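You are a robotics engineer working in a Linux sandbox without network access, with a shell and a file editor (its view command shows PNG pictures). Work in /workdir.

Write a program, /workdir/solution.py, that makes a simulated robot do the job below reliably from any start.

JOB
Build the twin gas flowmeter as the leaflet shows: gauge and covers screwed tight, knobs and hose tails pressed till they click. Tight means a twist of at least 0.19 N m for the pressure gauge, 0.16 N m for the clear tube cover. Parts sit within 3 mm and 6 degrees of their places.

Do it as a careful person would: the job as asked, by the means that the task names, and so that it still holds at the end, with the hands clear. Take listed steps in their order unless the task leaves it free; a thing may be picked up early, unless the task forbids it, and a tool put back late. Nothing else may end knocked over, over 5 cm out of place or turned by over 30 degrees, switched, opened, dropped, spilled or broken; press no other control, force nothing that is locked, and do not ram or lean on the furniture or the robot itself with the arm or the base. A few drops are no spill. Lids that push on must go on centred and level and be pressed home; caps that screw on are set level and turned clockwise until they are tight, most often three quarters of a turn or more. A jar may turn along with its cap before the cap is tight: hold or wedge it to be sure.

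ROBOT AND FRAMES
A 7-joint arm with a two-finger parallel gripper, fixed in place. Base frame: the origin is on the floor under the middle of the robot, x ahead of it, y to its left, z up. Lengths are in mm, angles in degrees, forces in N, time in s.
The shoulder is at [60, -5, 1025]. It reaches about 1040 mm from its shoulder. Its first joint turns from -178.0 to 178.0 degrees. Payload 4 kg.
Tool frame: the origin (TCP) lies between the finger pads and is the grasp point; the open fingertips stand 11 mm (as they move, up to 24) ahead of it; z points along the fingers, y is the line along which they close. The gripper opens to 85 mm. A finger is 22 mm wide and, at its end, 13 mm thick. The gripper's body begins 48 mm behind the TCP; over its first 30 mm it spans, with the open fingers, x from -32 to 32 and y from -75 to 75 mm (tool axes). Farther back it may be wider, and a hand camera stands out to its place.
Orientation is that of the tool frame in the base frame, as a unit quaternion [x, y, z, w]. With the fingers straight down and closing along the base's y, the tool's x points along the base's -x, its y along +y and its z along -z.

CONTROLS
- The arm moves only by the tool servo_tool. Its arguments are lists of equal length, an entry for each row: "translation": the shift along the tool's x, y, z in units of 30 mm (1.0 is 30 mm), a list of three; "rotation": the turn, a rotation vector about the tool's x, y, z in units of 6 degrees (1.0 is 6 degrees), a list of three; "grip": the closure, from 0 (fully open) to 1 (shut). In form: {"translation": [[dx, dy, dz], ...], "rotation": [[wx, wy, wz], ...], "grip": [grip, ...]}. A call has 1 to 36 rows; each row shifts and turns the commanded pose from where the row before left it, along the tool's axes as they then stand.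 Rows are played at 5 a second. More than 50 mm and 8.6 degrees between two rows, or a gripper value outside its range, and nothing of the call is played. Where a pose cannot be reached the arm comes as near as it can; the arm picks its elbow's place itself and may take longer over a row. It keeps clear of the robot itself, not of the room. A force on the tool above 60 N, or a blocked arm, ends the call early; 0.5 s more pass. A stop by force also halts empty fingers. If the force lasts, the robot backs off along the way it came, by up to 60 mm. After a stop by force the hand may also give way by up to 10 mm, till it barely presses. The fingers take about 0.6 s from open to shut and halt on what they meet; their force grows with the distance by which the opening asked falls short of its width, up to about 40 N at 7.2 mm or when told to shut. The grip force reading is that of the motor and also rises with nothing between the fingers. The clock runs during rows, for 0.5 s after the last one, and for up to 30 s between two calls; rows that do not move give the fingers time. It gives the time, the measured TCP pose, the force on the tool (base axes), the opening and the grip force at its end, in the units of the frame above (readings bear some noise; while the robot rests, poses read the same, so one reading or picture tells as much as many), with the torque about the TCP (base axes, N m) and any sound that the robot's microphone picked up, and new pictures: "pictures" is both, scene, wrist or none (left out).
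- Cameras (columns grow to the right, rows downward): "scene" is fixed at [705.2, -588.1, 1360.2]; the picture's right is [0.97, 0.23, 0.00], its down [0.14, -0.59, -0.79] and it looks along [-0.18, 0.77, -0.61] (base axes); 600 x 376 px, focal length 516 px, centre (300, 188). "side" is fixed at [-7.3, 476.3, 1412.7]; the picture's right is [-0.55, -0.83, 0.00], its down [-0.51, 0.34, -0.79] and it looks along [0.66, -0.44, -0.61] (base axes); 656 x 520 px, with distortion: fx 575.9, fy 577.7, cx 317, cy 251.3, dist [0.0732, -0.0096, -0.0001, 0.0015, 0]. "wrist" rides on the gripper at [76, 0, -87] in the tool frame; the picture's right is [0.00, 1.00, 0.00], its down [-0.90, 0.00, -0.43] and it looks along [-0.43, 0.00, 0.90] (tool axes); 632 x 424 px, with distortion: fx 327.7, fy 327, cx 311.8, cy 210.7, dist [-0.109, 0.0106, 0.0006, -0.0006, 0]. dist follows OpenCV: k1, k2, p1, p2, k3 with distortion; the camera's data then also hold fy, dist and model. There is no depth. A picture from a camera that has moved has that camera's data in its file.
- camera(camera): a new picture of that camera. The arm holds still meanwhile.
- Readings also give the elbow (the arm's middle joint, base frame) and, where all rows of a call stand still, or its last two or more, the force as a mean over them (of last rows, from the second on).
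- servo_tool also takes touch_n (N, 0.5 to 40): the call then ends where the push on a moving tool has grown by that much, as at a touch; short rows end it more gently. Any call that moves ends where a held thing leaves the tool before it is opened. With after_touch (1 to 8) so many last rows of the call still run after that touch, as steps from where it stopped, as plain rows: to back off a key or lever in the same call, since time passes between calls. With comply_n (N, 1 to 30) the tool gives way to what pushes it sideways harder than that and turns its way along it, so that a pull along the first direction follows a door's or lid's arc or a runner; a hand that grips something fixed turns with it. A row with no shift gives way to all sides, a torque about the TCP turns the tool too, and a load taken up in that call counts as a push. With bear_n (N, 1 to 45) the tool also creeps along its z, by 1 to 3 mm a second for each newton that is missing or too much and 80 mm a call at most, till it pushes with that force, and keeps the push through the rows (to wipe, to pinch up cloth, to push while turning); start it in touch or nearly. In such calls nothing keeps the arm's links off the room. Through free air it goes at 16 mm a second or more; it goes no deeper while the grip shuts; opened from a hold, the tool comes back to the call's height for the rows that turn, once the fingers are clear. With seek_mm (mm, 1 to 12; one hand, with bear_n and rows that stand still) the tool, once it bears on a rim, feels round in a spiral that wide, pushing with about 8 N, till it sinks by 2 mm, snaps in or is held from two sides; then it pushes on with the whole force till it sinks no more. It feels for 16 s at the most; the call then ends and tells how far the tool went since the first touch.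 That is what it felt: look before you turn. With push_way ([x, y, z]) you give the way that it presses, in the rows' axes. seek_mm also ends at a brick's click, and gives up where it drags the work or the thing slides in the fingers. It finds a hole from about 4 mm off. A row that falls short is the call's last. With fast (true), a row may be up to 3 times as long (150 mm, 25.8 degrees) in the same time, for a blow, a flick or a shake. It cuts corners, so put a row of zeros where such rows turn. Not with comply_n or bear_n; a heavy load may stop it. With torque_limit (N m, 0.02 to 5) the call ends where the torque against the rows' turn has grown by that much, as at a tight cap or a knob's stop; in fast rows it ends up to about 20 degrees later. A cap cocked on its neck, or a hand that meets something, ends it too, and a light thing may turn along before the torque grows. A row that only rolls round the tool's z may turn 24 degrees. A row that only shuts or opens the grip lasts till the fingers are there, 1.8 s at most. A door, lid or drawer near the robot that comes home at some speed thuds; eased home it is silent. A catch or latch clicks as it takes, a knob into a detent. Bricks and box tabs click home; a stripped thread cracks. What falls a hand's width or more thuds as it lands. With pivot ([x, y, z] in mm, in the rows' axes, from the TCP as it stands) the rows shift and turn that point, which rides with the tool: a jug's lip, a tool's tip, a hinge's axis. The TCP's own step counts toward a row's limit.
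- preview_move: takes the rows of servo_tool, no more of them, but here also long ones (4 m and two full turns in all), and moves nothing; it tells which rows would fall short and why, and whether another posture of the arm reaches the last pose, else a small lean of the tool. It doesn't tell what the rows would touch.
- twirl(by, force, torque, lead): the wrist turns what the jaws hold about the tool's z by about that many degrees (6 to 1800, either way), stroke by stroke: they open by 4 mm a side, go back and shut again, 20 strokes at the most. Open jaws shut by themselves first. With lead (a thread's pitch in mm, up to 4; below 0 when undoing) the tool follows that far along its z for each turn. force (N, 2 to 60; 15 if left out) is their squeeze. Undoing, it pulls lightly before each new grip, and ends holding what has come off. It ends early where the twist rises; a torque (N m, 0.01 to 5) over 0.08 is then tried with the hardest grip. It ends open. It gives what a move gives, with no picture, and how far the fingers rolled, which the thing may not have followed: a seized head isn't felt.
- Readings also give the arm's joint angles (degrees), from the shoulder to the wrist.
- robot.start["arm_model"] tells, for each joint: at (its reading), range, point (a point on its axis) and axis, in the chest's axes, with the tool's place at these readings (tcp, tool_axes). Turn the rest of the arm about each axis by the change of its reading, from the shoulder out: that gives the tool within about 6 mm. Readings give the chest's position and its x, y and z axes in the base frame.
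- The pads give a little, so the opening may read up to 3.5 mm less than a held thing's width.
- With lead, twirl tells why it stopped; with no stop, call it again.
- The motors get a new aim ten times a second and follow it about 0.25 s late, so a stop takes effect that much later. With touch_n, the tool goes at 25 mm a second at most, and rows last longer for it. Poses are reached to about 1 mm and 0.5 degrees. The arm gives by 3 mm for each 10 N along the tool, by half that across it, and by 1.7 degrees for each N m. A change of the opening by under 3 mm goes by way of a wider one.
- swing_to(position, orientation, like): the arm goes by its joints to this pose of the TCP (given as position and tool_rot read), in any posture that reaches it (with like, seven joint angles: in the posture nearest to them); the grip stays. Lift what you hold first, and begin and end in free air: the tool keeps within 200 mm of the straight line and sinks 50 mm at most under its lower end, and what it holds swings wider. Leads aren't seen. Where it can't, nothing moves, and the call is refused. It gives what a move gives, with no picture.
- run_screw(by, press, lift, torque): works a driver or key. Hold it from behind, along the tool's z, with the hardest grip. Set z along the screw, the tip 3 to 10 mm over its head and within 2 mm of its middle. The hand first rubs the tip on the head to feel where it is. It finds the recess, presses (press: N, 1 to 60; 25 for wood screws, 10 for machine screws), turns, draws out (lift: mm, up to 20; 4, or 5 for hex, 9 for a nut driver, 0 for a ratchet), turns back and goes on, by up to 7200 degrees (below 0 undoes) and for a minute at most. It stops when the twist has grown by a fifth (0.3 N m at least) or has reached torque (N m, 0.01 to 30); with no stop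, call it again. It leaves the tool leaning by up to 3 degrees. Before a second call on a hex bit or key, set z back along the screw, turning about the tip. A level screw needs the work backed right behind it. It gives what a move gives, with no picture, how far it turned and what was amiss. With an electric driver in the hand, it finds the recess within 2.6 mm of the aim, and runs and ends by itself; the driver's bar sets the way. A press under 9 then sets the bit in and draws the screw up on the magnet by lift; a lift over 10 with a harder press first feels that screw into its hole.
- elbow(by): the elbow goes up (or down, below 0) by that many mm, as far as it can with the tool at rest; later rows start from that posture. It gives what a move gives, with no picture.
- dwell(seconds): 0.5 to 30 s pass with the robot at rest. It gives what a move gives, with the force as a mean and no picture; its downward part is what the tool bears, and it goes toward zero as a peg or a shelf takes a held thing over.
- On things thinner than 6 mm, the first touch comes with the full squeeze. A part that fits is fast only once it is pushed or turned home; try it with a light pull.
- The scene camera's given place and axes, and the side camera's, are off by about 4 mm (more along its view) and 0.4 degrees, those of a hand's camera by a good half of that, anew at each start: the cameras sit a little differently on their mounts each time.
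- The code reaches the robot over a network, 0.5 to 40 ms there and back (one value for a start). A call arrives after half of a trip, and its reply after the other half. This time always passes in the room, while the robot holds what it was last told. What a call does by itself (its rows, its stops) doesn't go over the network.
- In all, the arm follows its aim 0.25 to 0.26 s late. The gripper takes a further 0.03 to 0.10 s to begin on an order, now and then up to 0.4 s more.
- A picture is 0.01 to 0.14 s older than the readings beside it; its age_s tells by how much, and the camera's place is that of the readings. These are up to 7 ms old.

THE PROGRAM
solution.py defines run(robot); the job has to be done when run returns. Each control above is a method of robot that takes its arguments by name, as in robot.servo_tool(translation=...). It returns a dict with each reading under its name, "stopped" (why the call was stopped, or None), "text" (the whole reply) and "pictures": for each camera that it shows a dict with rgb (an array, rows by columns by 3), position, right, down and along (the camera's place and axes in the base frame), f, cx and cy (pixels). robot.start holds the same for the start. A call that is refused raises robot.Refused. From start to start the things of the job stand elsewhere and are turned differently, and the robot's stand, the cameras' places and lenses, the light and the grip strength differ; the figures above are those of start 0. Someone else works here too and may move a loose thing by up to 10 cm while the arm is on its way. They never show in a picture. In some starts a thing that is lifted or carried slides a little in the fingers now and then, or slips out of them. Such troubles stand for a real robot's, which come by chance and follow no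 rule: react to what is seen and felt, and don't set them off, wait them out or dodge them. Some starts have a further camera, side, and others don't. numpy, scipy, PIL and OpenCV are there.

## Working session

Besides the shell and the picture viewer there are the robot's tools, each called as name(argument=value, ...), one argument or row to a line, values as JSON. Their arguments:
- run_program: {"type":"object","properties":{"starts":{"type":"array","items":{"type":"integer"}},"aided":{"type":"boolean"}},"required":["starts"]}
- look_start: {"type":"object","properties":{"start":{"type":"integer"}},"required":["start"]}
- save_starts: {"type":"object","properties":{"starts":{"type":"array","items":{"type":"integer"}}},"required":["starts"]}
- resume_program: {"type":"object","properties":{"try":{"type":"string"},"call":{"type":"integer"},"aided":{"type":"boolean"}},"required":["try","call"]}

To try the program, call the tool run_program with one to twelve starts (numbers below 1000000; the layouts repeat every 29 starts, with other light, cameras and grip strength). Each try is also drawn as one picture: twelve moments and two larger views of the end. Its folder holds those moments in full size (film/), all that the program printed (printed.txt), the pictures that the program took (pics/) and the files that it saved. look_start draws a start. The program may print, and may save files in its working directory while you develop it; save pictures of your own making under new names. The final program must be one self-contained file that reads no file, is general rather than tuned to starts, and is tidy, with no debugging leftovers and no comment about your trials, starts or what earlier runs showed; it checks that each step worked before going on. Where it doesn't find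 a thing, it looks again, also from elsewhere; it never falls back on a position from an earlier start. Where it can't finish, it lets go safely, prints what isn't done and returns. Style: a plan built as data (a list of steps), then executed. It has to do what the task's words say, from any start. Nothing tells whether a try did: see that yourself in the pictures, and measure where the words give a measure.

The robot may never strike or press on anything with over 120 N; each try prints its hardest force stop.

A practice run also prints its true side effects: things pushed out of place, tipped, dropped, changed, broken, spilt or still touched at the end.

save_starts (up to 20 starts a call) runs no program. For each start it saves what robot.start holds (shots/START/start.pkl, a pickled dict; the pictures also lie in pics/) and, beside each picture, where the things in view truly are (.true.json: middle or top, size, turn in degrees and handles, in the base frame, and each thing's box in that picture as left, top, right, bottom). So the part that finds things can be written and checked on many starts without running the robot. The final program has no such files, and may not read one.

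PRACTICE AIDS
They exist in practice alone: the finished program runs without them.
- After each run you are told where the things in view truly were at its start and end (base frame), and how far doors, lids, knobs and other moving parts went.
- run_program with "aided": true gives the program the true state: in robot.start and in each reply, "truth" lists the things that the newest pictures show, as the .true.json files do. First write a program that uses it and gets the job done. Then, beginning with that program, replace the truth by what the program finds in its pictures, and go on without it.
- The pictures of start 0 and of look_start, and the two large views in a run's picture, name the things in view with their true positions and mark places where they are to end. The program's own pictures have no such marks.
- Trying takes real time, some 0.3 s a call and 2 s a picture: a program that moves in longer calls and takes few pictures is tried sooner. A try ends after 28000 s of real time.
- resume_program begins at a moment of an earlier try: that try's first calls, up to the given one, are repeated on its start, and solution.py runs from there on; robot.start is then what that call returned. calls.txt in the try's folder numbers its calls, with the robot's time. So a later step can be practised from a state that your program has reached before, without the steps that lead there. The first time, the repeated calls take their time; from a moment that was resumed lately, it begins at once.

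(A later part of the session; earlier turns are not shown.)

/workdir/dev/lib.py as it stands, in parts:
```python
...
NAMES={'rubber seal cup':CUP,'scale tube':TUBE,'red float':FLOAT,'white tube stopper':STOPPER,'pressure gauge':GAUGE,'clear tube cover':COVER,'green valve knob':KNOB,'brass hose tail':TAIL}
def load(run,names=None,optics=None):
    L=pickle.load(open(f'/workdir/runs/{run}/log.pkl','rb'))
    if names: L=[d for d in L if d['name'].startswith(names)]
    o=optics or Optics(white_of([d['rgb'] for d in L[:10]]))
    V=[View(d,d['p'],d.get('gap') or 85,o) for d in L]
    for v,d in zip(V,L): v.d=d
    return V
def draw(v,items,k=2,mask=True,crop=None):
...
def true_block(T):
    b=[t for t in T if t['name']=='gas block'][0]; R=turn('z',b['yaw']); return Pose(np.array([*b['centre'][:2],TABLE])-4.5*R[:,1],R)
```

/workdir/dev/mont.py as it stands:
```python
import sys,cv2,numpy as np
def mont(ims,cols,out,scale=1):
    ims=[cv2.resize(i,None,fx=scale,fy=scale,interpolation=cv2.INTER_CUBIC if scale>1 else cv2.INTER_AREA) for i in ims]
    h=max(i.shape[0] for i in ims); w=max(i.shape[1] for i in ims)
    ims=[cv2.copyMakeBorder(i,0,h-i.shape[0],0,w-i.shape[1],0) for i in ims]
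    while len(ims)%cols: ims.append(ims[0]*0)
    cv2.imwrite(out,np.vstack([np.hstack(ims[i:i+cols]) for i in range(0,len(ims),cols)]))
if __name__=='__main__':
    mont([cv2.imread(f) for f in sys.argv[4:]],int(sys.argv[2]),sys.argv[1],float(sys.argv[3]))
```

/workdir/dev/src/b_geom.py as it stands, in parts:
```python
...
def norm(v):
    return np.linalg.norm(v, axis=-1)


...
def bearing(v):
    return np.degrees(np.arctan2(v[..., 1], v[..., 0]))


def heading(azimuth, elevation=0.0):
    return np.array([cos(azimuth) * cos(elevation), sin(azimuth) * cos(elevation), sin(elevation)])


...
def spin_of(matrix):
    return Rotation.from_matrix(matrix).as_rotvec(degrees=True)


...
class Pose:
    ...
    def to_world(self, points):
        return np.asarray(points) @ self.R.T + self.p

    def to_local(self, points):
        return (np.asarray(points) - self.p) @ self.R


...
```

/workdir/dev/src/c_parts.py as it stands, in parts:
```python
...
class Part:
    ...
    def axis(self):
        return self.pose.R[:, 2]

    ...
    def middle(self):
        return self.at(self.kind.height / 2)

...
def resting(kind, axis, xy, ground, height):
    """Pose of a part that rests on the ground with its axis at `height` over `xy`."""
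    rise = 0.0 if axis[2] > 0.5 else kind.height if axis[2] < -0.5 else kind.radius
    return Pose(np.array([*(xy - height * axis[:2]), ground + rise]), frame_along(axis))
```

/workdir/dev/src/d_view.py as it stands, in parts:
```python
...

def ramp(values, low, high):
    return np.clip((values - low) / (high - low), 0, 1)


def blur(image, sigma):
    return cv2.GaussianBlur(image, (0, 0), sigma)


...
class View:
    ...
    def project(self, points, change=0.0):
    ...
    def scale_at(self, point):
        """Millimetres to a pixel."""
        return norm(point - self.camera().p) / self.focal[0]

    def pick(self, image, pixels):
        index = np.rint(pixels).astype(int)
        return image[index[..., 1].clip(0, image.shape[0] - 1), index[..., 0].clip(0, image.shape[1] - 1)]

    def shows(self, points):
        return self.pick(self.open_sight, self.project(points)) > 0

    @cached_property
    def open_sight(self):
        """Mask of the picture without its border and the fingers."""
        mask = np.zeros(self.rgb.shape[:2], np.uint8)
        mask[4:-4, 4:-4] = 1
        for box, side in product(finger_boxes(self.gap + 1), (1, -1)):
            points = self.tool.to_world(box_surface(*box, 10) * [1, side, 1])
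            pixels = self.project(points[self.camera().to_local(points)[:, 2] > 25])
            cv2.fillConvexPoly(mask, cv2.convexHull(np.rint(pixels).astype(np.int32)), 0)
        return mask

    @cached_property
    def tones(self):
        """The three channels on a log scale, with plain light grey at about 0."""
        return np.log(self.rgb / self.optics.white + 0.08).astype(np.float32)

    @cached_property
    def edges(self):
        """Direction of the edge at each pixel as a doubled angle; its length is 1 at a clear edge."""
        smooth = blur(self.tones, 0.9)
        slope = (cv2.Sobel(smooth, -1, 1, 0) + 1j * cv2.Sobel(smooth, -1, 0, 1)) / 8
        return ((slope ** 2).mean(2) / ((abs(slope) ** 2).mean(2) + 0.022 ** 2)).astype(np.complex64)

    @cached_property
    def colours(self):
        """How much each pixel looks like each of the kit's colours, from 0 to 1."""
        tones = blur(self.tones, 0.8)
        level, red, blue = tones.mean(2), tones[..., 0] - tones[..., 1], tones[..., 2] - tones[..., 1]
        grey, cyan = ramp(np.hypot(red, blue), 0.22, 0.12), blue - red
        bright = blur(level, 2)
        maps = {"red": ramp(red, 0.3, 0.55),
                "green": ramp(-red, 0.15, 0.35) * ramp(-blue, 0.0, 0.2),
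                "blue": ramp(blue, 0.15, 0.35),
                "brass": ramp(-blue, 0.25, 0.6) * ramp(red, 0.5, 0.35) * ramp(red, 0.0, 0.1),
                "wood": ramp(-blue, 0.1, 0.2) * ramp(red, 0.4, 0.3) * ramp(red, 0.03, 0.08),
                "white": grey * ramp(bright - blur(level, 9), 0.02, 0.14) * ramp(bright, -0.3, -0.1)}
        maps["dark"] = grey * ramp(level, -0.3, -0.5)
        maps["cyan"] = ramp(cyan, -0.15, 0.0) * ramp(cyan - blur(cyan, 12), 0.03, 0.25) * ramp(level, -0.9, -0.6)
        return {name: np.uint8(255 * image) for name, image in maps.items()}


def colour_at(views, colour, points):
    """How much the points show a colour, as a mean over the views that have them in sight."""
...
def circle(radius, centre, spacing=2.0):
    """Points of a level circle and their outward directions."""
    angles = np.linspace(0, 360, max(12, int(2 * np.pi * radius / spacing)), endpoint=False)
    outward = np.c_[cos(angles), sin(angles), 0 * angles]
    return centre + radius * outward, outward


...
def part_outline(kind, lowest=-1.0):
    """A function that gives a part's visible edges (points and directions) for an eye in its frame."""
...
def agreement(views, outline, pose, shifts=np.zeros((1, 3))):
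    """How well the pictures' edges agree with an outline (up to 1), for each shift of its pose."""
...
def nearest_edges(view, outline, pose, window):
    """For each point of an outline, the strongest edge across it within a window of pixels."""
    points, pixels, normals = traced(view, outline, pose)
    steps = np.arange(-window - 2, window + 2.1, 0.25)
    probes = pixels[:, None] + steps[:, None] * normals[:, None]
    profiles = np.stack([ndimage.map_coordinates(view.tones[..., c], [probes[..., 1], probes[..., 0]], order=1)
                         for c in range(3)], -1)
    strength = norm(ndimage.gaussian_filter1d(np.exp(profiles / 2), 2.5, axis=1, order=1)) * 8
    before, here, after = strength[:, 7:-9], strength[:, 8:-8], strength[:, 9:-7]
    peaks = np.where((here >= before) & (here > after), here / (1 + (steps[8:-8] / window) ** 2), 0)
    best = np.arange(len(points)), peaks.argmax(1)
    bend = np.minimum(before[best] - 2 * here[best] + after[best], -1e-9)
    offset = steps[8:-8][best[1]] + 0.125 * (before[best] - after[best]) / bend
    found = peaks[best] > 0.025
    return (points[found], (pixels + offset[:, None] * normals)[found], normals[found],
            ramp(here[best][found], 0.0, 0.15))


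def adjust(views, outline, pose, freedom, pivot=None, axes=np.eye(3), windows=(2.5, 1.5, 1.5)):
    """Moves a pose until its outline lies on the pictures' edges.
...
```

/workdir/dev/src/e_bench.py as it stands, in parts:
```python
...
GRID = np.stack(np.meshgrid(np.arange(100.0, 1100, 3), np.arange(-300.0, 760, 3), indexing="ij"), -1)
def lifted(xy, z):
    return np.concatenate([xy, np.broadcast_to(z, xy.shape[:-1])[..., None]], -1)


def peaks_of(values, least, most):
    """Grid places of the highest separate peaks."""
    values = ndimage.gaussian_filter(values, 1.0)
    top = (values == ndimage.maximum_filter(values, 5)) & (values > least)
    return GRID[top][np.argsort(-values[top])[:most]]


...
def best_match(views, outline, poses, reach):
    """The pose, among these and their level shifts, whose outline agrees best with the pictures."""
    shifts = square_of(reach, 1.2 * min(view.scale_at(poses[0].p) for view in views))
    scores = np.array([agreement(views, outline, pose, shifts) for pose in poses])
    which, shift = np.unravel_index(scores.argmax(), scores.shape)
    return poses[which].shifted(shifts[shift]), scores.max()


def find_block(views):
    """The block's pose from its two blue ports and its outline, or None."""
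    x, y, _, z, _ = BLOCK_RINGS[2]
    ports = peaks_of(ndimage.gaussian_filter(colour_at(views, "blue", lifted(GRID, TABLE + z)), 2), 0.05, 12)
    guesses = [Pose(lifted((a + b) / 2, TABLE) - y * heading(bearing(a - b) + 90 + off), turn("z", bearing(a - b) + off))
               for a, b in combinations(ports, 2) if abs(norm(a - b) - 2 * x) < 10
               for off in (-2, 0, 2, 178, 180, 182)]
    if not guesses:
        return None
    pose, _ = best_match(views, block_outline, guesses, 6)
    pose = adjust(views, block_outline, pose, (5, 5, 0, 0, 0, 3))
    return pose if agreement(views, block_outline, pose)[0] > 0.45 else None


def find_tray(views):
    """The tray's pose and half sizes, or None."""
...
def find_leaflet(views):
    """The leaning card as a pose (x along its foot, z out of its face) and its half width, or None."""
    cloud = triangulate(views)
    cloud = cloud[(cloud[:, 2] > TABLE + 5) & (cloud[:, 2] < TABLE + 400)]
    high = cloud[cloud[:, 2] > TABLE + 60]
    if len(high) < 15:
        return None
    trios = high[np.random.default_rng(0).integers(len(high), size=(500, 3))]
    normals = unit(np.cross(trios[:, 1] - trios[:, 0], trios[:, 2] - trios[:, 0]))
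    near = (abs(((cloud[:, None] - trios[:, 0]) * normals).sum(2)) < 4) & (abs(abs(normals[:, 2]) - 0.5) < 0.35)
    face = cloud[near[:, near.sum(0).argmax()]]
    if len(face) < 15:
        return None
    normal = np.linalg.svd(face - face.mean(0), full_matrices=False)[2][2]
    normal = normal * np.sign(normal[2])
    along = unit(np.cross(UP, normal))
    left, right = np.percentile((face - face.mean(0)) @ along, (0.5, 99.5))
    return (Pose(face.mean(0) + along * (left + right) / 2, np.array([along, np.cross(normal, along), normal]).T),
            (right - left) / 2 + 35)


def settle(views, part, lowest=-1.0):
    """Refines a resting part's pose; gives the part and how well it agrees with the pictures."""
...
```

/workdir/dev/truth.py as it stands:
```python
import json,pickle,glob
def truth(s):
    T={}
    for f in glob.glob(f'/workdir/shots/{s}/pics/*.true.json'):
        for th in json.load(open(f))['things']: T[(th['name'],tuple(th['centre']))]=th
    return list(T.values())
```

```bash
cd /workdir/dev && python - <<'E'
s=open('src/e_bench.py').read()
s=s.replace('''    pose = adjust(views, block_outline, pose, (5, 5, 0, 0, 0, 3))
    return pose if agreement(views, block_outline, pose)[0] > 0.45 else None
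''','''    return pose if score > 0.3 else None
''').replace("pose, _ = best_match(views, block_outline, guesses, 6)","pose, score = best_match(views, block_outline, guesses, 6)")
s=s.replace("(0.5, 99.5))","(1.5, 98.5))").replace("(right - left) / 2 + 35)","(right - left) / 2 + 50)")
s+='''def recognise(views, kind, xy, ground, stances, reach):
    """The best fit of a kind of part whose colour was seen over `xy`, and its score."""
    on_tray = abs(ground - TABLE - TRAY_HEIGHT) < 1
    fits = []
    for axes in stances:
        floor = ground - kind.sunk * (on_tray and axes[0][2] > 0.5)
        poses = [resting(kind, axis, xy, floor, kind.mark) for axis in axes]
        fits.append(settle(views, Part(kind, best_match(views, part_outline(kind), poses, reach)[0])))
    part, score = max(fits, key=lambda fit: fit[1])
    return part, score * ramp(colour_of(views, part), 0.0, 0.3)


def colour_of(views, part):
    """How much a part shows its own colour where it is thought to be."""
    ring = np.vstack([circle(r, part.kind.mark * UP)[0] for r in part.kind.width * np.array([0.1, 0.25])])
    return colour_at(views, part.kind.colour, part.pose.to_world(ring)).mean()


STANDING = ([UP], [-UP])
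LYING = ([heading(azimuth) for azimuth in range(0, 360, 15)],)


@dataclass
class Bench:
    """What is known of the things on the table."""
    block: Pose = None
    tray: tuple = None
    leaflet: tuple = None
    parts: list = field(default_factory=list)
    firm: list = field(default_factory=list)        # points known to lie over the table top

    def loose(self, kind=None):
        return [part for part in self.parts if not part.side and kind in (None, part.kind)]

    def missing(self):
        return [kind for kind in KINDS if sum(part.kind is kind for part in self.parts) < kind.count]

    def seat(self, kind, side):
        return self.block.to_world(np.array(kind.seat) * [side, 1, 1])

    def slabs(self):
        slabs = [(self.block, x, y, TABLE + top) for x, y, top in BLOCK_SLABS]
        return slabs + ([(self.tray[0], *self.tray[1], TABLE + TRAY_HEIGHT)] if self.tray else [])

    def ground(self, xy):
        height = np.full(xy.shape[:-1], TABLE)
        for pose, half_x, half_y, top in self.slabs():
            local = abs(pose.to_local(lifted(xy, TABLE)))
            height = np.where((local[..., 0] < half_x) & (local[..., 1] < half_y), np.maximum(height, top), height)
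        return height

    def has_room_for(self, part):
        """Whether a part could be there without being inside something else."""
        core = np.array([part.at(part.kind.height * share) for share in (0.3, 0.5, 0.8)])
        return Obstacles(self).clearance(core) > min(0.6 * part.kind.radius, 4)

    def add_parts(self, views):
        """Looks for the parts that are not accounted for, and adds those that it is sure of."""
        for stances, least in ((STANDING + LYING, 0.5),):
            found = [fit for kind in self.missing() for fit in self.candidates(views, kind, stances)]
            for part, score in sorted(found, key=lambda fit: -fit[1]):
                if score > least and part.kind in self.missing() and self.has_room_for(part):
                    self.parts.append(part)

    def candidates(self, views, kind, stances):
        ground = self.ground(GRID)
        heights = [kind.mark - kind.sunk * (ground == TABLE + TRAY_HEIGHT)]
        heights += [kind.radius] * (kind.mark - kind.radius > 12)
        for height in heights:
            tint = ndimage.gaussian_filter(colour_at(views, kind.colour, lifted(GRID, ground + height)), kind.width / 18)
            tint -= ndimage.gaussian_filter(tint, kind.width / 3)
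            for xy in peaks_of(tint, 0.08, 10):
                near = [view for view in views if view.shows(lifted(xy, self.ground(xy)))]
                if near:
                    yield recognise(near, kind, xy, self.ground(xy), stances, 8)

    def free_spots(self, part, obstacles):
        """Places on the table with room round them, handiest first."""
        hull = cv2.convexHull(np.array(self.firm, np.float32)[:, :2])
        spots = [lifted(xy, TABLE) for xy in GRID[::8, ::8].reshape(-1, 2)
                 if cv2.pointPolygonTest(hull, (float(xy[0]), float(xy[1])), True) > 10]
        room = [min(obstacles.clearance(spot[None] + 10 * UP, table=False), 70) for spot in spots]
        cost = [norm(spot - part.pose.p) / 10 + abs(norm((spot - SHOULDER)[:2]) - 600) / 10 - space
                for spot, space in zip(spots, room)]
        return [spots[i] for i in np.argsort(cost) if room[i] > part.kind.radius + 15]


class Obstacles:
    """The things on the table as rounded boxes that reach down to it.

    Since nothing overhangs, the way straight up from a free pose is free as well.
    """

    def __init__(self, bench, without=None, open_at=None):
        rows = [(*pose.p[:2], bearing(pose.R[:, 0]), x, y, 0, top) for pose, x, y, top in bench.slabs()]
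        posts = [(*bench.block.to_world([x, y, 0])[:2], 0, 0, 0, r, TABLE + top) for x, y, r, top in BLOCK_POSTS]
        for part in bench.parts:
            kind = part.kind
            if part is not without and abs(part.axis[2]) > 0.9:
                posts += [(*part.middle[:2], 0, 0, 0, r, max(part.at(a)[2], part.at(b)[2])) for r, a, b in kind.body]
            elif part is not without:
                top = max(part.at(0)[2], part.at(kind.height)[2]) + kind.radius
                rows.append((*part.middle[:2], bearing(part.axis), kind.height / 2, kind.radius, 0, top))
        rows += [post for post in posts if open_at is None or norm(np.array(post[:2]) - open_at[:2]) > 6]
        self.boxes, self.leaflet = np.array(rows, float), bench.leaflet

    def clearance(self, points, table=True):
        """Least distance from the points to anything; height counts threefold, being known better."""
        least = 3 * (points[:, 2].min() - TABLE) if table else 200.0
        if self.leaflet:
            local = self.leaflet[0].to_local(points)
            beside, above = abs(local[:, 0]) - self.leaflet[1], points[:, 2] - TABLE - 300
            least = min(least, np.max([local[:, 2] - 4, beside, above], 0).min())
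        points = points[points[:, 2] < self.boxes[:, 6].max() + 30]
        if not len(points):
            return min(least, 90.0)
        x, y, azimuth, half_x, half_y, radius, top = self.boxes.T
        dx, dy = points[:, :1] - x, points[:, 1:2] - y
        along = abs(dx * cos(azimuth) + dy * sin(azimuth)) - half_x
        across = abs(dy * cos(azimuth) - dx * sin(azimuth)) - half_y
        level = corner_distance(along, across) - radius
        return min(least, corner_distance(level, 3 * (points[:, 2:] - top)).min())


def corner_distance(a, b):
    return np.hypot(np.maximum(a, 0), np.maximum(b, 0)) + np.minimum(np.maximum(a, b), 0)


'''
open('src/e_bench.py','w').write(s)
E
cat > /tmp/t2.py <<'E'
import sys; sys.path.insert(0,'/workdir/dev')
from lib import *
from truth import truth
for s in map(int,sys.argv[1:]):
    V=load(f'011_start{s}'); T=truth(s); t=time.time()
    B=find_block(V); B=adjust(V,block_outline,B,(5,5,0,0,0,3,2,2,2,.3,.3,.3),windows=(5,4,3,2,1.5,1.5))
    tb=true_block(T); print(s,'block',B.p-tb.p,spin_of(tb.R.T@B.R),agreement(V,block_outline,B),V[0].optics.mount)
    b=Bench(B,find_tray(V),find_leaflet(V))
    for k in KINDS:
        C=sorted(b.candidates(V,k,STANDING+LYING),key=lambda f:-f[1]); o=[]
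        for p,sc in C[:5]:
            e,th=min(((norm(p.middle-th['centre']),th) for th in T if NAMES.get(th['name']) is k),key=lambda x:x[0])
            o.append('%.2f e%.1f t%d/%d%s'%(sc,e,np.degrees(np.arccos(p.axis[2])),th['tilt'],'' if b.has_room_for(p) else ' X'))
        print('   %-15s'%k.name,len(C),' | '.join(o),round(time.time()-t))
E
python /tmp/t2.py 4 5 7 > /tmp/o1 & python /tmp/t2.py 16 18 25 >/tmp/o2; wait; cat /tmp/o1 /tmp/o2
```

```text
4 block [ 0.79 -0.24  0.  ] [ 0.    0.   -0.24] [0.92] [-0.43 -0.06 -0.59 -0.28  0.03  0.19]
   pressure gauge  10 0.75 e0.5 t0/0 | 0.31 e640.9 t88/0 X | 0.22 e497.6 t89/0 X | 0.16 e594.6 t91/0 X | 0.15 e558.6 t87/0 X 9
   valve knob      4 0.80 e0.3 t180/0 | 0.80 e0.6 t0/0 | 0.08 e415.4 t88/0 X | 0.00 e451.0 t90/0 X 11
   hose tail       19 0.67 e0.6 t0/0 | 0.67 e0.6 t0/0 | 0.66 e0.8 t0/0 | 0.66 e0.8 t0/0 | 0.29 e214.5 t0/0 X 19
   seal cup        9 0.81 e0.9 t0/0 | 0.80 e1.2 t0/0 | 0.22 e581.1 t90/0 X | 0.16 e90.9 t180/0 | 0.15 e129.0 t180/0 21
   scale tube      20 0.51 e0.6 t0/0 | 0.51 e0.6 t0/0 | 0.51 e0.5 t0/0 | 0.51 e0.5 t0/0 | 0.33 e458.8 t180/0 28
   float           10 0.77 e0.8 t180/0 | 0.76 e0.2 t180/0 | 0.35 e523.8 t0/0 X | 0.34 e96.4 t90/0 | 0.33 e532.0 t90/0 X 31
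   stopper         10 0.53 e1.1 t0/0 | 0.25 e489.1 t0/90 X | 0.23 e687.1 t0/90 X | 0.19 e396.8 t90/90 X | 0.18 e87.0 t0/0 34
   tube cover      20 0.77 e0.7 t0/0 | 0.77 e0.7 t0/0 | 0.77 e1.1 t0/0 | 0.77 e1.1 t0/0 | 0.28 e311.6 t91/0 X 44
5 block [ 0.04 -0.17  0.  ] [0.   0.   0.33] [0.87] [ 0.33  4.11  2.03 -0.03  0.23  0.01]
   pressure gauge  10 0.86 e0.5 t0/0 | 0.36 e382.3 t92/0 | 0.35 e385.6 t90/0 | 0.23 e526.5 t88/0 X | 0.18 e244.2 t88/0 X 6
   valve knob      4 0.85 e0.3 t180/0 | 0.81 e0.3 t0/0 | 0.18 e405.0 t89/0 X | 0.16 e388.3 t0/0 X 8
   hose tail       20 0.60 e0.6 t0/0 | 0.60 e0.6 t0/0 | 0.60 e0.5 t0/0 | 0.60 e0.5 t0/0 | 0.26 e326.6 t0/0 X 18
   seal cup        10 0.88 e0.8 t0/0 | 0.86 e0.7 t0/0 | 0.25 e193.3 t90/0 X | 0.19 e264.3 t92/0 X | 0.13 e361.6 t89/0 X 21
   scale tube      20 0.53 e16.0 t180/0 | 0.52 e16.0 t180/0 | 0.49 e0.6 t0/0 | 0.49 e0.6 t0/0 | 0.33 e336.8 t180/0 28
   float           10 0.76 e0.5 t0/0 | 0.57 e0.4 t180/0 | 0.39 e86.4 t90/0 | 0.37 e86.7 t89/0 | 0.34 e270.4 t90/0 31
   stopper         10 0.51 e1.1 t0/0 | 0.34 e134.1 t0/0 | 0.24 e507.4 t0/180 X | 0.23 e660.2 t89/180 X | 0.22 e304.1 t90/0 34
   tube cover      20 0.70 e0.6 t0/0 | 0.70 e0.5 t0/0 | 0.69 e0.7 t0/0 | 0.69 e0.7 t0/0 | 0.20 e360.9 t90/0 X 43
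7 block [-0.78 -0.41  0.  ] [0.  0.  0.2] [0.9] [-0.78  0.34 -1.32 -0.13  0.1   0.09]
   pressure gauge  10 0.84 e1.0 t0/0 | 0.38 e510.1 t91/0 | 0.20 e561.4 t90/0 X | 0.19 e471.0 t89/0 X | 0.19 e347.6 t89/0 X 5
   valve knob      5 0.80 e0.4 t0/0 | 0.67 e0.5 t0/0 | 0.12 e337.8 t90/0 X | 0.04 e265.4 t90/0 X | 0.03 e307.3 t180/0 X 6
   hose tail       18 0.67 e1.2 t0/0 | 0.67 e1.2 t0/0 | 0.60 e1.5 t0/0 | 0.60 e1.5 t0/0 | 0.20 e441.4 t90/0 X 16
   seal cup        10 0.86 e0.8 t0/0 | 0.86 e1.1 t0/0 | 0.36 e353.4 t90/0 X | 0.29 e251.0 t0/0 | 0.27 e100.9 t0/0 19
   scale tube      20 0.54 e1.0 t0/0 | 0.54 e1.0 t0/0 | 0.51 e0.5 t0/0 | 0.51 e0.5 t0/0 | 0.28 e103.8 t180/0 27
   float           10 0.80 e0.5 t0/0 | 0.79 e1.2 t180/0 | 0.32 e104.9 t89/0 | 0.32 e104.9 t89/0 | 0.29 e443.8 t180/0 X 31
   stopper         10 0.57 e0.2 t0/0 | 0.39 e1.2 t87/90 | 0.25 e482.3 t0/90 X | 0.24 e106.3 t0/0 | 0.18 e425.3 t90/0 35
   tube cover      20 0.75 e1.0 t0/0 | 0.75 e1.0 t0/0 | 0.71 e0.6 t0/0 | 0.71 e0.6 t0/0 | 0.38 e855.5 t90/0 48
16 block [ 1.01 -0.48  0.  ] [ 0.    0.   -0.13] [0.87] [-1.37  1.77 -0.51 -0.22  0.12  0.09]
   pressure gauge  10 0.85 e0.6 t0/0 | 0.38 e373.1 t92/0 | 0.21 e520.9 t91/0 | 0.20 e622.9 t91/0 X | 0.19 e539.8 t89/0 8
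   valve knob      5 0.80 e0.6 t0/0 | 0.76 e0.3 t0/0 | 0.27 e529.5 t89/0 | 0.10 e332.9 t89/0 X | 0.06 e311.4 t180/0 X 9
   hose tail       20 0.66 e0.6 t0/0 | 0.66 e0.6 t0/0 | 0.60 e0.6 t0/0 | 0.60 e0.6 t0/0 | 0.29 e261.1 t0/0 X 17
   seal cup        10 0.85 e1.0 t0/0 | 0.77 e1.1 t0/0 | 0.43 e187.6 t94/0 X | 0.15 e476.2 t89/0 X | 0.13 e262.3 t89/0 20
   scale tube      20 0.55 e16.0 t180/0 | 0.55 e16.0 t180/0 | 0.53 e16.0 t180/0 | 0.53 e16.0 t180/0 | 0.32 e183.3 t180/0 26
   float           10 0.74 e0.6 t0/0 | 0.67 e0.5 t180/0 | 0.30 e188.1 t89/0 | 0.29 e160.6 t180/0 | 0.20 e288.7 t90/0 X 29
   stopper         10 0.70 e0.2 t0/0 | 0.30 e129.9 t180/180 | 0.23 e501.2 t0/180 X | 0.21 e344.1 t89/0 X | 0.20 e250.8 t91/180 33
   tube cover      20 0.75 e0.7 t0/0 | 0.75 e0.7 t0/0 | 0.74 e0.8 t0/0 | 0.74 e0.8 t0/0 | 0.26 e399.0 t89/0 X 44
18 block [ 0.41 -0.23  0.  ] [0.   0.   0.16] [0.91] [-2.44 -0.65 -1.08 -0.17  0.19  0.04]
   pressure gauge  10 0.86 e0.5 t0/0 | 0.29 e594.8 t88/0 X | 0.27 e482.3 t90/0 | 0.26 e352.3 t89/0 X | 0.22 e331.7 t89/0 X 8
   valve knob      5 0.82 e0.7 t0/0 | 0.78 e0.7 t0/0 | 0.09 e298.0 t89/0 X | 0.06 e274.0 t180/0 X | 0.06 e217.3 t90/0 X 10
   hose tail       18 0.69 e1.1 t0/0 | 0.69 e1.1 t0/0 | 0.63 e0.6 t0/0 | 0.63 e0.6 t0/0 | 0.25 e402.0 t0/0 X 21
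   seal cup        9 0.86 e1.0 t0/0 | 0.86 e0.8 t0/0 | 0.24 e230.3 t0/0 | 0.20 e216.6 t90/0 | 0.14 e533.9 t89/0 24
   scale tube      20 0.51 e16.0 t180/0 | 0.51 e16.0 t180/0 | 0.49 e16.0 t180/0 | 0.48 e0.8 t0/0 | 0.33 e296.9 t180/0 34
   float           10 0.69 e0.4 t0/0 | 0.53 e0.8 t180/0 | 0.39 e219.9 t180/0 | 0.39 e219.8 t180/0 | 0.28 e221.7 t89/0 36
   stopper         10 0.75 e0.4 t0/0 | 0.63 e1.5 t0/0 | 0.26 e144.9 t0/0 | 0.20 e530.0 t0/0 X | 0.17 e322.7 t0/0 X 40
   tube cover      20 0.71 e1.3 t0/0 | 0.71 e1.3 t0/0 | 0.63 e0.7 t0/0 | 0.63 e0.7 t0/0 | 0.23 e220.0 t90/0 X 50
25 block [ 1.05 -0.25  0.  ] [0.   0.   0.32] [0.86] [-1.53 -0.51  4.12  0.13 -0.02  0.03]
   pressure gauge  10 0.80 e0.5 t0/0 | 0.27 e491.4 t85/0 X | 0.22 e562.9 t89/0 X | 0.22 e400.9 t90/0 X | 0.21 e560.4 t89/0 X 6
   valve knob      6 0.80 e0.8 t180/0 | 0.80 e0.9 t0/0 | 0.13 e346.6 t90/0 X | 0.09 e280.1 t180/0 X | 0.04 e280.2 t90/0 X 8
   hose tail       18 0.61 e1.3 t0/0 | 0.61 e1.2 t0/0 | 0.59 e0.9 t0/0 | 0.59 e0.9 t0/0 | 0.23 e472.2 t0/0 X 14
   seal cup        10 0.87 e1.2 t0/0 | 0.84 e0.7 t0/0 | 0.44 e433.3 t90/0 X | 0.25 e167.8 t0/0 | 0.24 e110.5 t0/0 17
   scale tube      20 0.54 e16.0 t180/0 | 0.54 e16.0 t180/0 | 0.49 e0.3 t0/0 | 0.49 e0.3 t0/0 | 0.29 e200.1 t91/0 24
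   float           10 0.75 e1.3 t180/0 | 0.73 e0.5 t0/0 | 0.32 e279.6 t180/0 | 0.30 e105.1 t90/0 | 0.28 e421.6 t89/0 X 27
   stopper         10 0.64 e0.3 t0/0 | 0.63 e0.7 t0/0 | 0.24 e286.7 t0/0 | 0.24 e260.4 t0/0 X | 0.21 e698.1 t180/0 31
   tube cover      20 0.76 e0.9 t0/0 | 0.76 e0.9 t0/0 | 0.71 e1.0 t0/0 | 0.71 e1.0 t0/0 | 0.28 e409.0 t88/0 X 43
```

```bash
cd /workdir/dev && cat > /tmp/t3.py <<'E'
import sys; sys.path.insert(0,'/workdir/dev')
from lib import *
from truth import truth
ims=[]
for s in (4,5,7,16):
    V=load(f'011_start{s}'); T=truth(s); t=time.time()
    B=find_block(V); B=adjust(V,block_outline,B,(5,5,0,0,0,3,2,2,2,.3,.3,.3),windows=(5,4,3,2,1.5,1.5))
    sm=blur(V[3].tones,.9); g=np.sqrt(((cv2.Sobel(sm,-1,1,0)/8)**2+(cv2.Sobel(sm,-1,0,1)/8)**2).mean(2)); print(s,'noise',np.percentile(g,(25,50))*1000)
    for th in T:
        if NAMES.get(th['name']) is STOPPER:
            xy=np.array(th['centre'][:2]); near=[v for v in V if v.shows(lifted(xy,750))]
            fits=[]
            for st in STANDING+LYING:
                poses=[resting(STOPPER,a,xy,740,10) for a in st]; fits.append(settle(near,Part(STOPPER,best_match(near,part_outline(STOPPER),poses,3)[0])))
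            p=max(fits,key=lambda f:f[1])[0]
            print('  ',th['tilt'],[round(f[1],2) for f in fits],len(near),'col',round(colour_of(near,p),2),p.middle-th['centre'])
            if th['tilt'] or s==5:
                for v in near[:2]:
                    ims.append(draw(v,[(part_outline(STOPPER),p.pose)],6,crop=(p.middle,20)))
                    u=v.project(p.middle).round().astype(int); e=cv2.copyMakeBorder(np.uint8(abs(v.edges)*255),20,20,20,20,0)[u[1]:u[1]+40,u[0]:u[0]+40]; ims.append(cv2.resize(np.dstack([e]*3),(240,240),interpolation=0))
mont(ims,8,'/workdir/v/a.png')
E
python /tmp/t3.py
```

```text
4 noise [2.89 7.68]
   0 [np.float64(0.53), np.float64(0.37), np.float64(0.25)] 3 col 1.0 [ 1.03  0.29 -0.2 ]
   90 [np.float64(0.22), np.float64(0.29), np.float64(0.28)] 3 col 0.35 [-2.02 -2.17 -0.2 ]
5 noise [2.73 7.17]
   180 [np.float64(0.55), np.float64(0.69), np.float64(0.29)] 3 col 0.37 [-0.27  0.12 -0.2 ]
   0 [np.float64(0.51), np.float64(0.41), np.float64(0.26)] 3 col 1.0 [ 0.75 -0.86 -0.2 ]
7 noise [2.93 7.4 ]
   90 [np.float64(0.32), np.float64(0.31), np.float64(0.38)] 5 col 0.85 [-1.18  0.3   0.31]
   0 [np.float64(0.57), np.float64(0.45), np.float64(0.26)] 3 col 1.0 [ 0.02  0.05 -0.2 ]
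16 noise [2.75 7.46]
   0 [np.float64(0.7), np.float64(0.44), np.float64(0.22)] 5 col 1.0 [-0.04  0.18 -0.2 ]
   180 [np.float64(0.51), np.float64(0.56), np.float64(0.21)] 3 col 0.14 [ 0.51 -0.77 -0.2 ]
```

View /workdir/v/a.png

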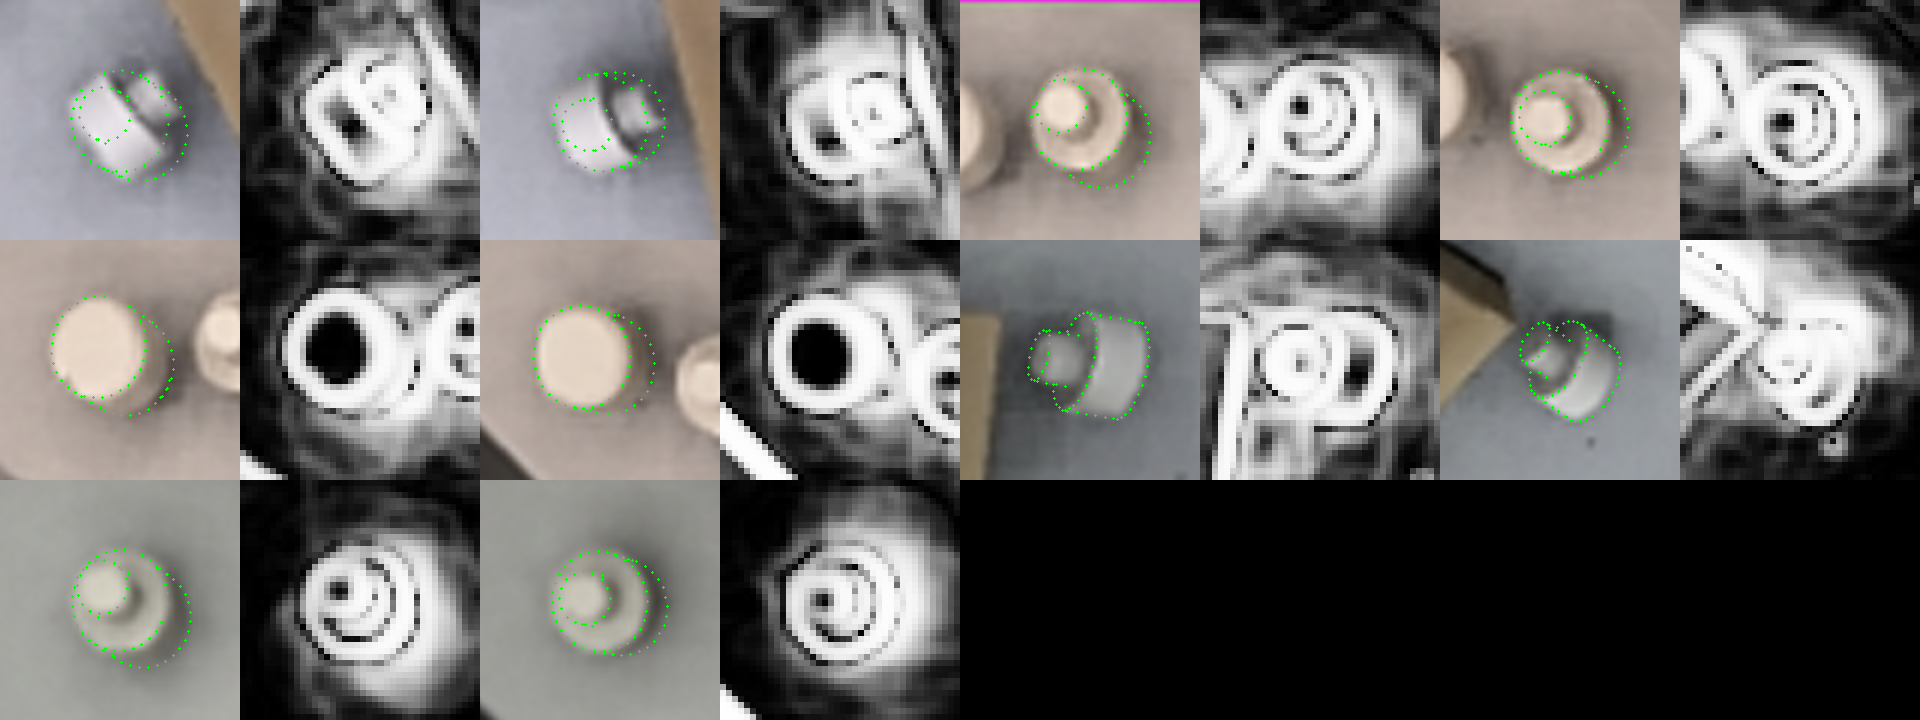

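```bash
cd /workdir/dev && python - <<'E'
s=open('src/d_view.py').read()
a=s.index('    @cached_property\n    def tones'); b=s.index('    @cached_property\n    def colours')
s=s[:a]+'''    @cached_property
    def tones(self):
        """Brightness, redness and blueness on a log scale; plain light grey is about 0 in each."""
        r, g, b = np.moveaxis(np.log(self.rgb / self.optics.white + 0.08), -1, 0)
        return np.dstack([(r + g + b) / 3, r - g, b - g]).astype(np.float32)

    @cached_property
    def contrasts(self):
        """The tones, weighted so that a change of colour counts for more than a shadow."""
        return self.tones * np.float32([1, CHROMA, CHROMA])

    @cached_property
    def edges(self):
        """Direction of the edge at each pixel as a doubled angle; its length is 1 at a sharp edge."""
        fine, broad = ((cv2.Sobel(image, -1, 1, 0) + 1j * cv2.Sobel(image, -1, 0, 1)) / 8
                       for image in (blur(self.contrasts, 0.8), blur(self.contrasts, 3)))
        power = (abs(fine) ** 2).sum(2) + 1e-9
        sharp = ramp((fine * broad.conj()).real.sum(2) / power, 1.0, 0.55)
        return (sharp * (fine ** 2).sum(2) / (power + EPS ** 2)).astype(np.complex64)

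'''+s[b:]
s=s.replace('''        tones = blur(self.tones, 0.8)
        level, red, blue = tones.mean(2), tones[..., 0] - tones[..., 1], tones[..., 2] - tones[..., 1]
''','''        level, red, blue = cv2.split(blur(self.tones, 0.8))
''')
s=s.replace('view.tones[..., c]','view.contrasts[..., c]').replace("norm(ndimage.gaussian_filter1d(np.exp(profiles / 2), 2.5, axis=1, order=1)) * 8","norm(ndimage.gaussian_filter1d(profiles, 2.5, axis=1, order=1)) * 4").replace("peaks[best] > 0.025","peaks[best] > 0.02").replace("ramp(here[best][found], 0.0, 0.15)","ramp(here[best][found], 0.0, 0.1)")
s=s.replace("def ramp(","CHROMA, EPS = 2.0, 0.02\n\n\ndef ramp(")
open('src/d_view.py','w').write(s)
E
cat > /tmp/t3.py <<'E'
import sys; sys.path.insert(0,'/workdir/dev')
import lib
from lib import *
from truth import truth
sets=[]
for s in (4,5,7,16):
    V=load(f'011_start{s}'); T=truth(s); t=time.time()
    B=find_block(V); B=adjust(V,block_outline,B,(5,5,0,0,0,3,2,2,2,.3,.3,.3),windows=(5,4,3,2,1.5,1.5)); print(s,B.p-true_block(T).p,V[0].optics.mount)
    for th in T:
        if NAMES.get(th['name']) is STOPPER: sets.append(([v for v in V if v.shows(np.array(th['centre']))],th))
V=load('007_start6'); th=[t for t in truth(6) if t['tilt']][0]
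sets+=[([V[i]],th) for i in (0,1,2,3,6,8)]
for lib.CHROMA,lib.EPS in ((1,.02),(2,.02),(2,.012),(4,.025)):
    print(lib.CHROMA,lib.EPS); o=[]; ims=[]
    for near,th in sets:
        for v in near: v.__dict__.pop('edges',0); v.__dict__.pop('contrasts',0)
        xy=np.array(th['centre'][:2]); fits=[]
        for st in STANDING+LYING:
            poses=[resting(STOPPER,a,xy,740,10) for a in st]; fits.append(settle(near,Part(STOPPER,best_match(near,part_outline(STOPPER),poses,5)[0])))
        p=max(fits,key=lambda f:f[1])[0]
        o.append('%d: %s'%(th['tilt'],np.array([f[1] for f in fits])))
        if th['tilt']==90:
            v=near[0]; h=int(18/v.scale_at(p.middle)); ims.append(cv2.resize(draw(v,[(part_outline(STOPPER),p.pose)],120/h,crop=(p.middle,h)),(240,240)))
            u=v.project(p.middle).round().astype(int); e=cv2.copyMakeBorder(np.uint8(abs(v.edges)*255),h,h,h,h,0)[u[1]:u[1]+2*h,u[0]:u[0]+2*h]; ims.append(cv2.resize(np.dstack([e]*3),(240,240),interpolation=0))
    print('  ',' '.join(o[:8])); print('  ',' '.join(o[8:]))
    if (lib.CHROMA,lib.EPS)==(2,.02): mont(ims,8,'/workdir/v/a.png')
E
python /tmp/t3.py
```

```text
4 [ 0.81 -0.21  0.  ] [ 0.17 -0.05  0.07 -0.39  0.04  0.19]
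5 [-0.05 -0.19  0.  ] [ 0.95  4.02  2.61 -0.15  0.24  0.02]
7 [-0.76 -0.24  0.  ] [-0.87  0.17 -1.24 -0.12  0.11  0.08]
16 [ 0.95 -0.58  0.  ] [-2.22  1.28 -0.33 -0.16  0.19  0.09]
1 0.02Traceback (most recent call last):
  File "/tmp/t3.py", line 23, in <module>
    v=near[0]; h=int(18/v.scale_at(p.middle)); ims.append(cv2.resize(draw(v,[(part_outline(STOPPER),p.pose)],120/h,crop=(p.middle,h)),(240,240)))
                                                                     ~~~~^^^^^^^^^^^^^^^^^^^^^^^^^^^^^^^^^^^^^^^^^^^^^^^^^^^^^^^^^^^^
  File "/workdir/dev/lib.py", line 21, in draw
    c,h=crop; u=(v.project(c)*k).round().astype(int).clip(0,[632*k,424*k]); h=int(h*k); im=cv2.copyMakeBorder(im,h,h,h,h,0)[u[1]:u[1]+2*h,u[0]:u[0]+2*h]
                                                                                           ~~~~~~~~~~~~~~~~~~~~~~~~~~~~~~~~^^^^^^^^^^^^^^^^^^^^^^^^^^^^^
TypeError: slice indices must be integers or None or have an __index__ method
```

View /workdir/v/a.png

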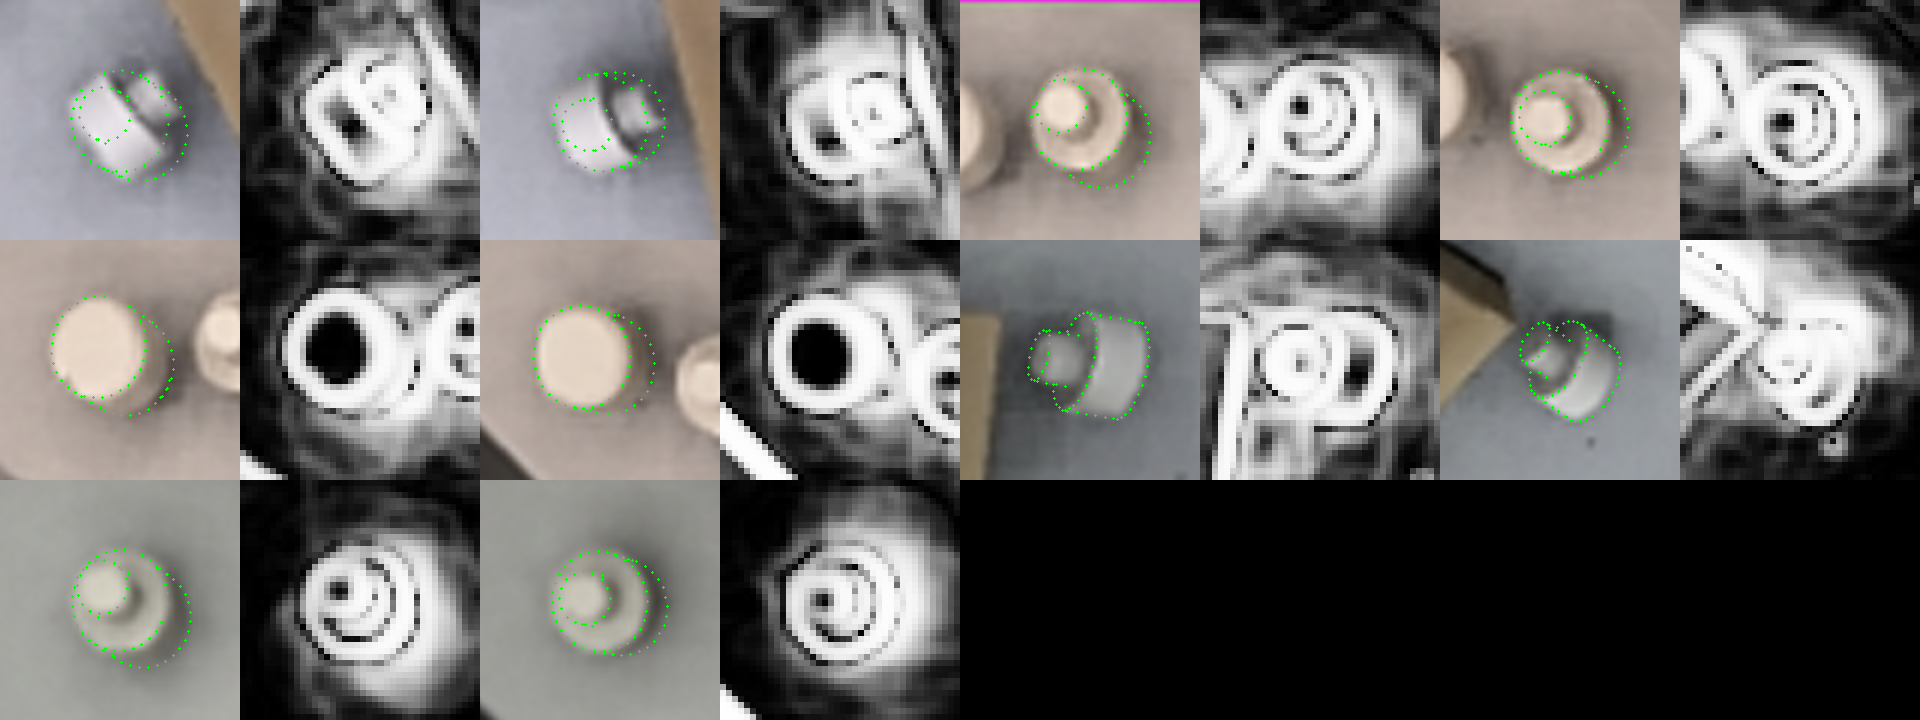

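```bash
cd /workdir/dev && sed -i 's/\.round()\.astype(int)\.clip(0,\[632\*k,424\*k\])/.clip(0,[632*k,424*k]).round().astype(int)/' lib.py && python /tmp/t3.py
```

```text
4 [ 0.81 -0.21  0.  ] [ 0.17 -0.05  0.07 -0.39  0.04  0.19]
5 [-0.05 -0.19  0.  ] [ 0.95  4.02  2.61 -0.15  0.24  0.02]
7 [-0.76 -0.24  0.  ] [-0.87  0.17 -1.24 -0.12  0.11  0.08]
16 [ 0.95 -0.58  0.  ] [-2.22  1.28 -0.33 -0.16  0.19  0.09]
1 0.02
   0: [0.58 0.38 0.27] 90: [0.24 0.42 0.3 ] 180: [0.55 0.7  0.31] 0: [0.56 0.43 0.25] 90: [0.31 0.31 0.38] 0: [0.59 0.42 0.26] 0: [0.72 0.42 0.22] 180: [0.52 0.6  0.25]
   90: [0.49 0.2  0.58] 90: [0.33 0.2  0.52] 90: [0.43 0.19 0.69] 90: [0.28 0.3  0.46] 90: [0.3  0.17 0.52] 90: [0.29 0.13 0.37]
2 0.02
   0: [0.62 0.41 0.28] 90: [0.25 0.39 0.39] 180: [0.57 0.7  0.31] 0: [0.6  0.46 0.25] 90: [0.32 0.33 0.4 ] 0: [0.63 0.44 0.28] 0: [0.74 0.44 0.23] 180: [0.53 0.61 0.26]
   90: [0.5  0.21 0.59] 90: [0.32 0.21 0.55] 90: [0.45 0.21 0.68] 90: [0.28 0.33 0.46] 90: [0.31 0.18 0.55] 90: [0.32 0.17 0.4 ]
2 0.012
   0: [0.64 0.42 0.29] 90: [0.27 0.4  0.4 ] 180: [0.61 0.72 0.33] 0: [0.62 0.48 0.26] 90: [0.33 0.34 0.41] 0: [0.65 0.46 0.29] 0: [0.76 0.46 0.24] 180: [0.57 0.64 0.29]
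   90: [0.53 0.22 0.61] 90: [0.44 0.23 0.57] 90: [0.48 0.26 0.69] 90: [0.36 0.36 0.48] 90: [0.32 0.19 0.56] 90: [0.35 0.18 0.42]
4 0.025
   0: [0.67 0.45 0.28] 90: [0.26 0.34 0.44] 180: [0.61 0.71 0.31] 0: [0.68 0.5  0.26] 90: [0.36 0.35 0.42] 0: [0.7  0.47 0.29] 0: [0.76 0.44 0.23] 180: [0.52 0.64 0.27]
   90: [0.5  0.22 0.59] 90: [0.4  0.25 0.59] 90: [0.42 0.23 0.68] 90: [0.34 0.33 0.45] 90: [0.34 0.2  0.58] 90: [0.36 0.21 0.41]
```

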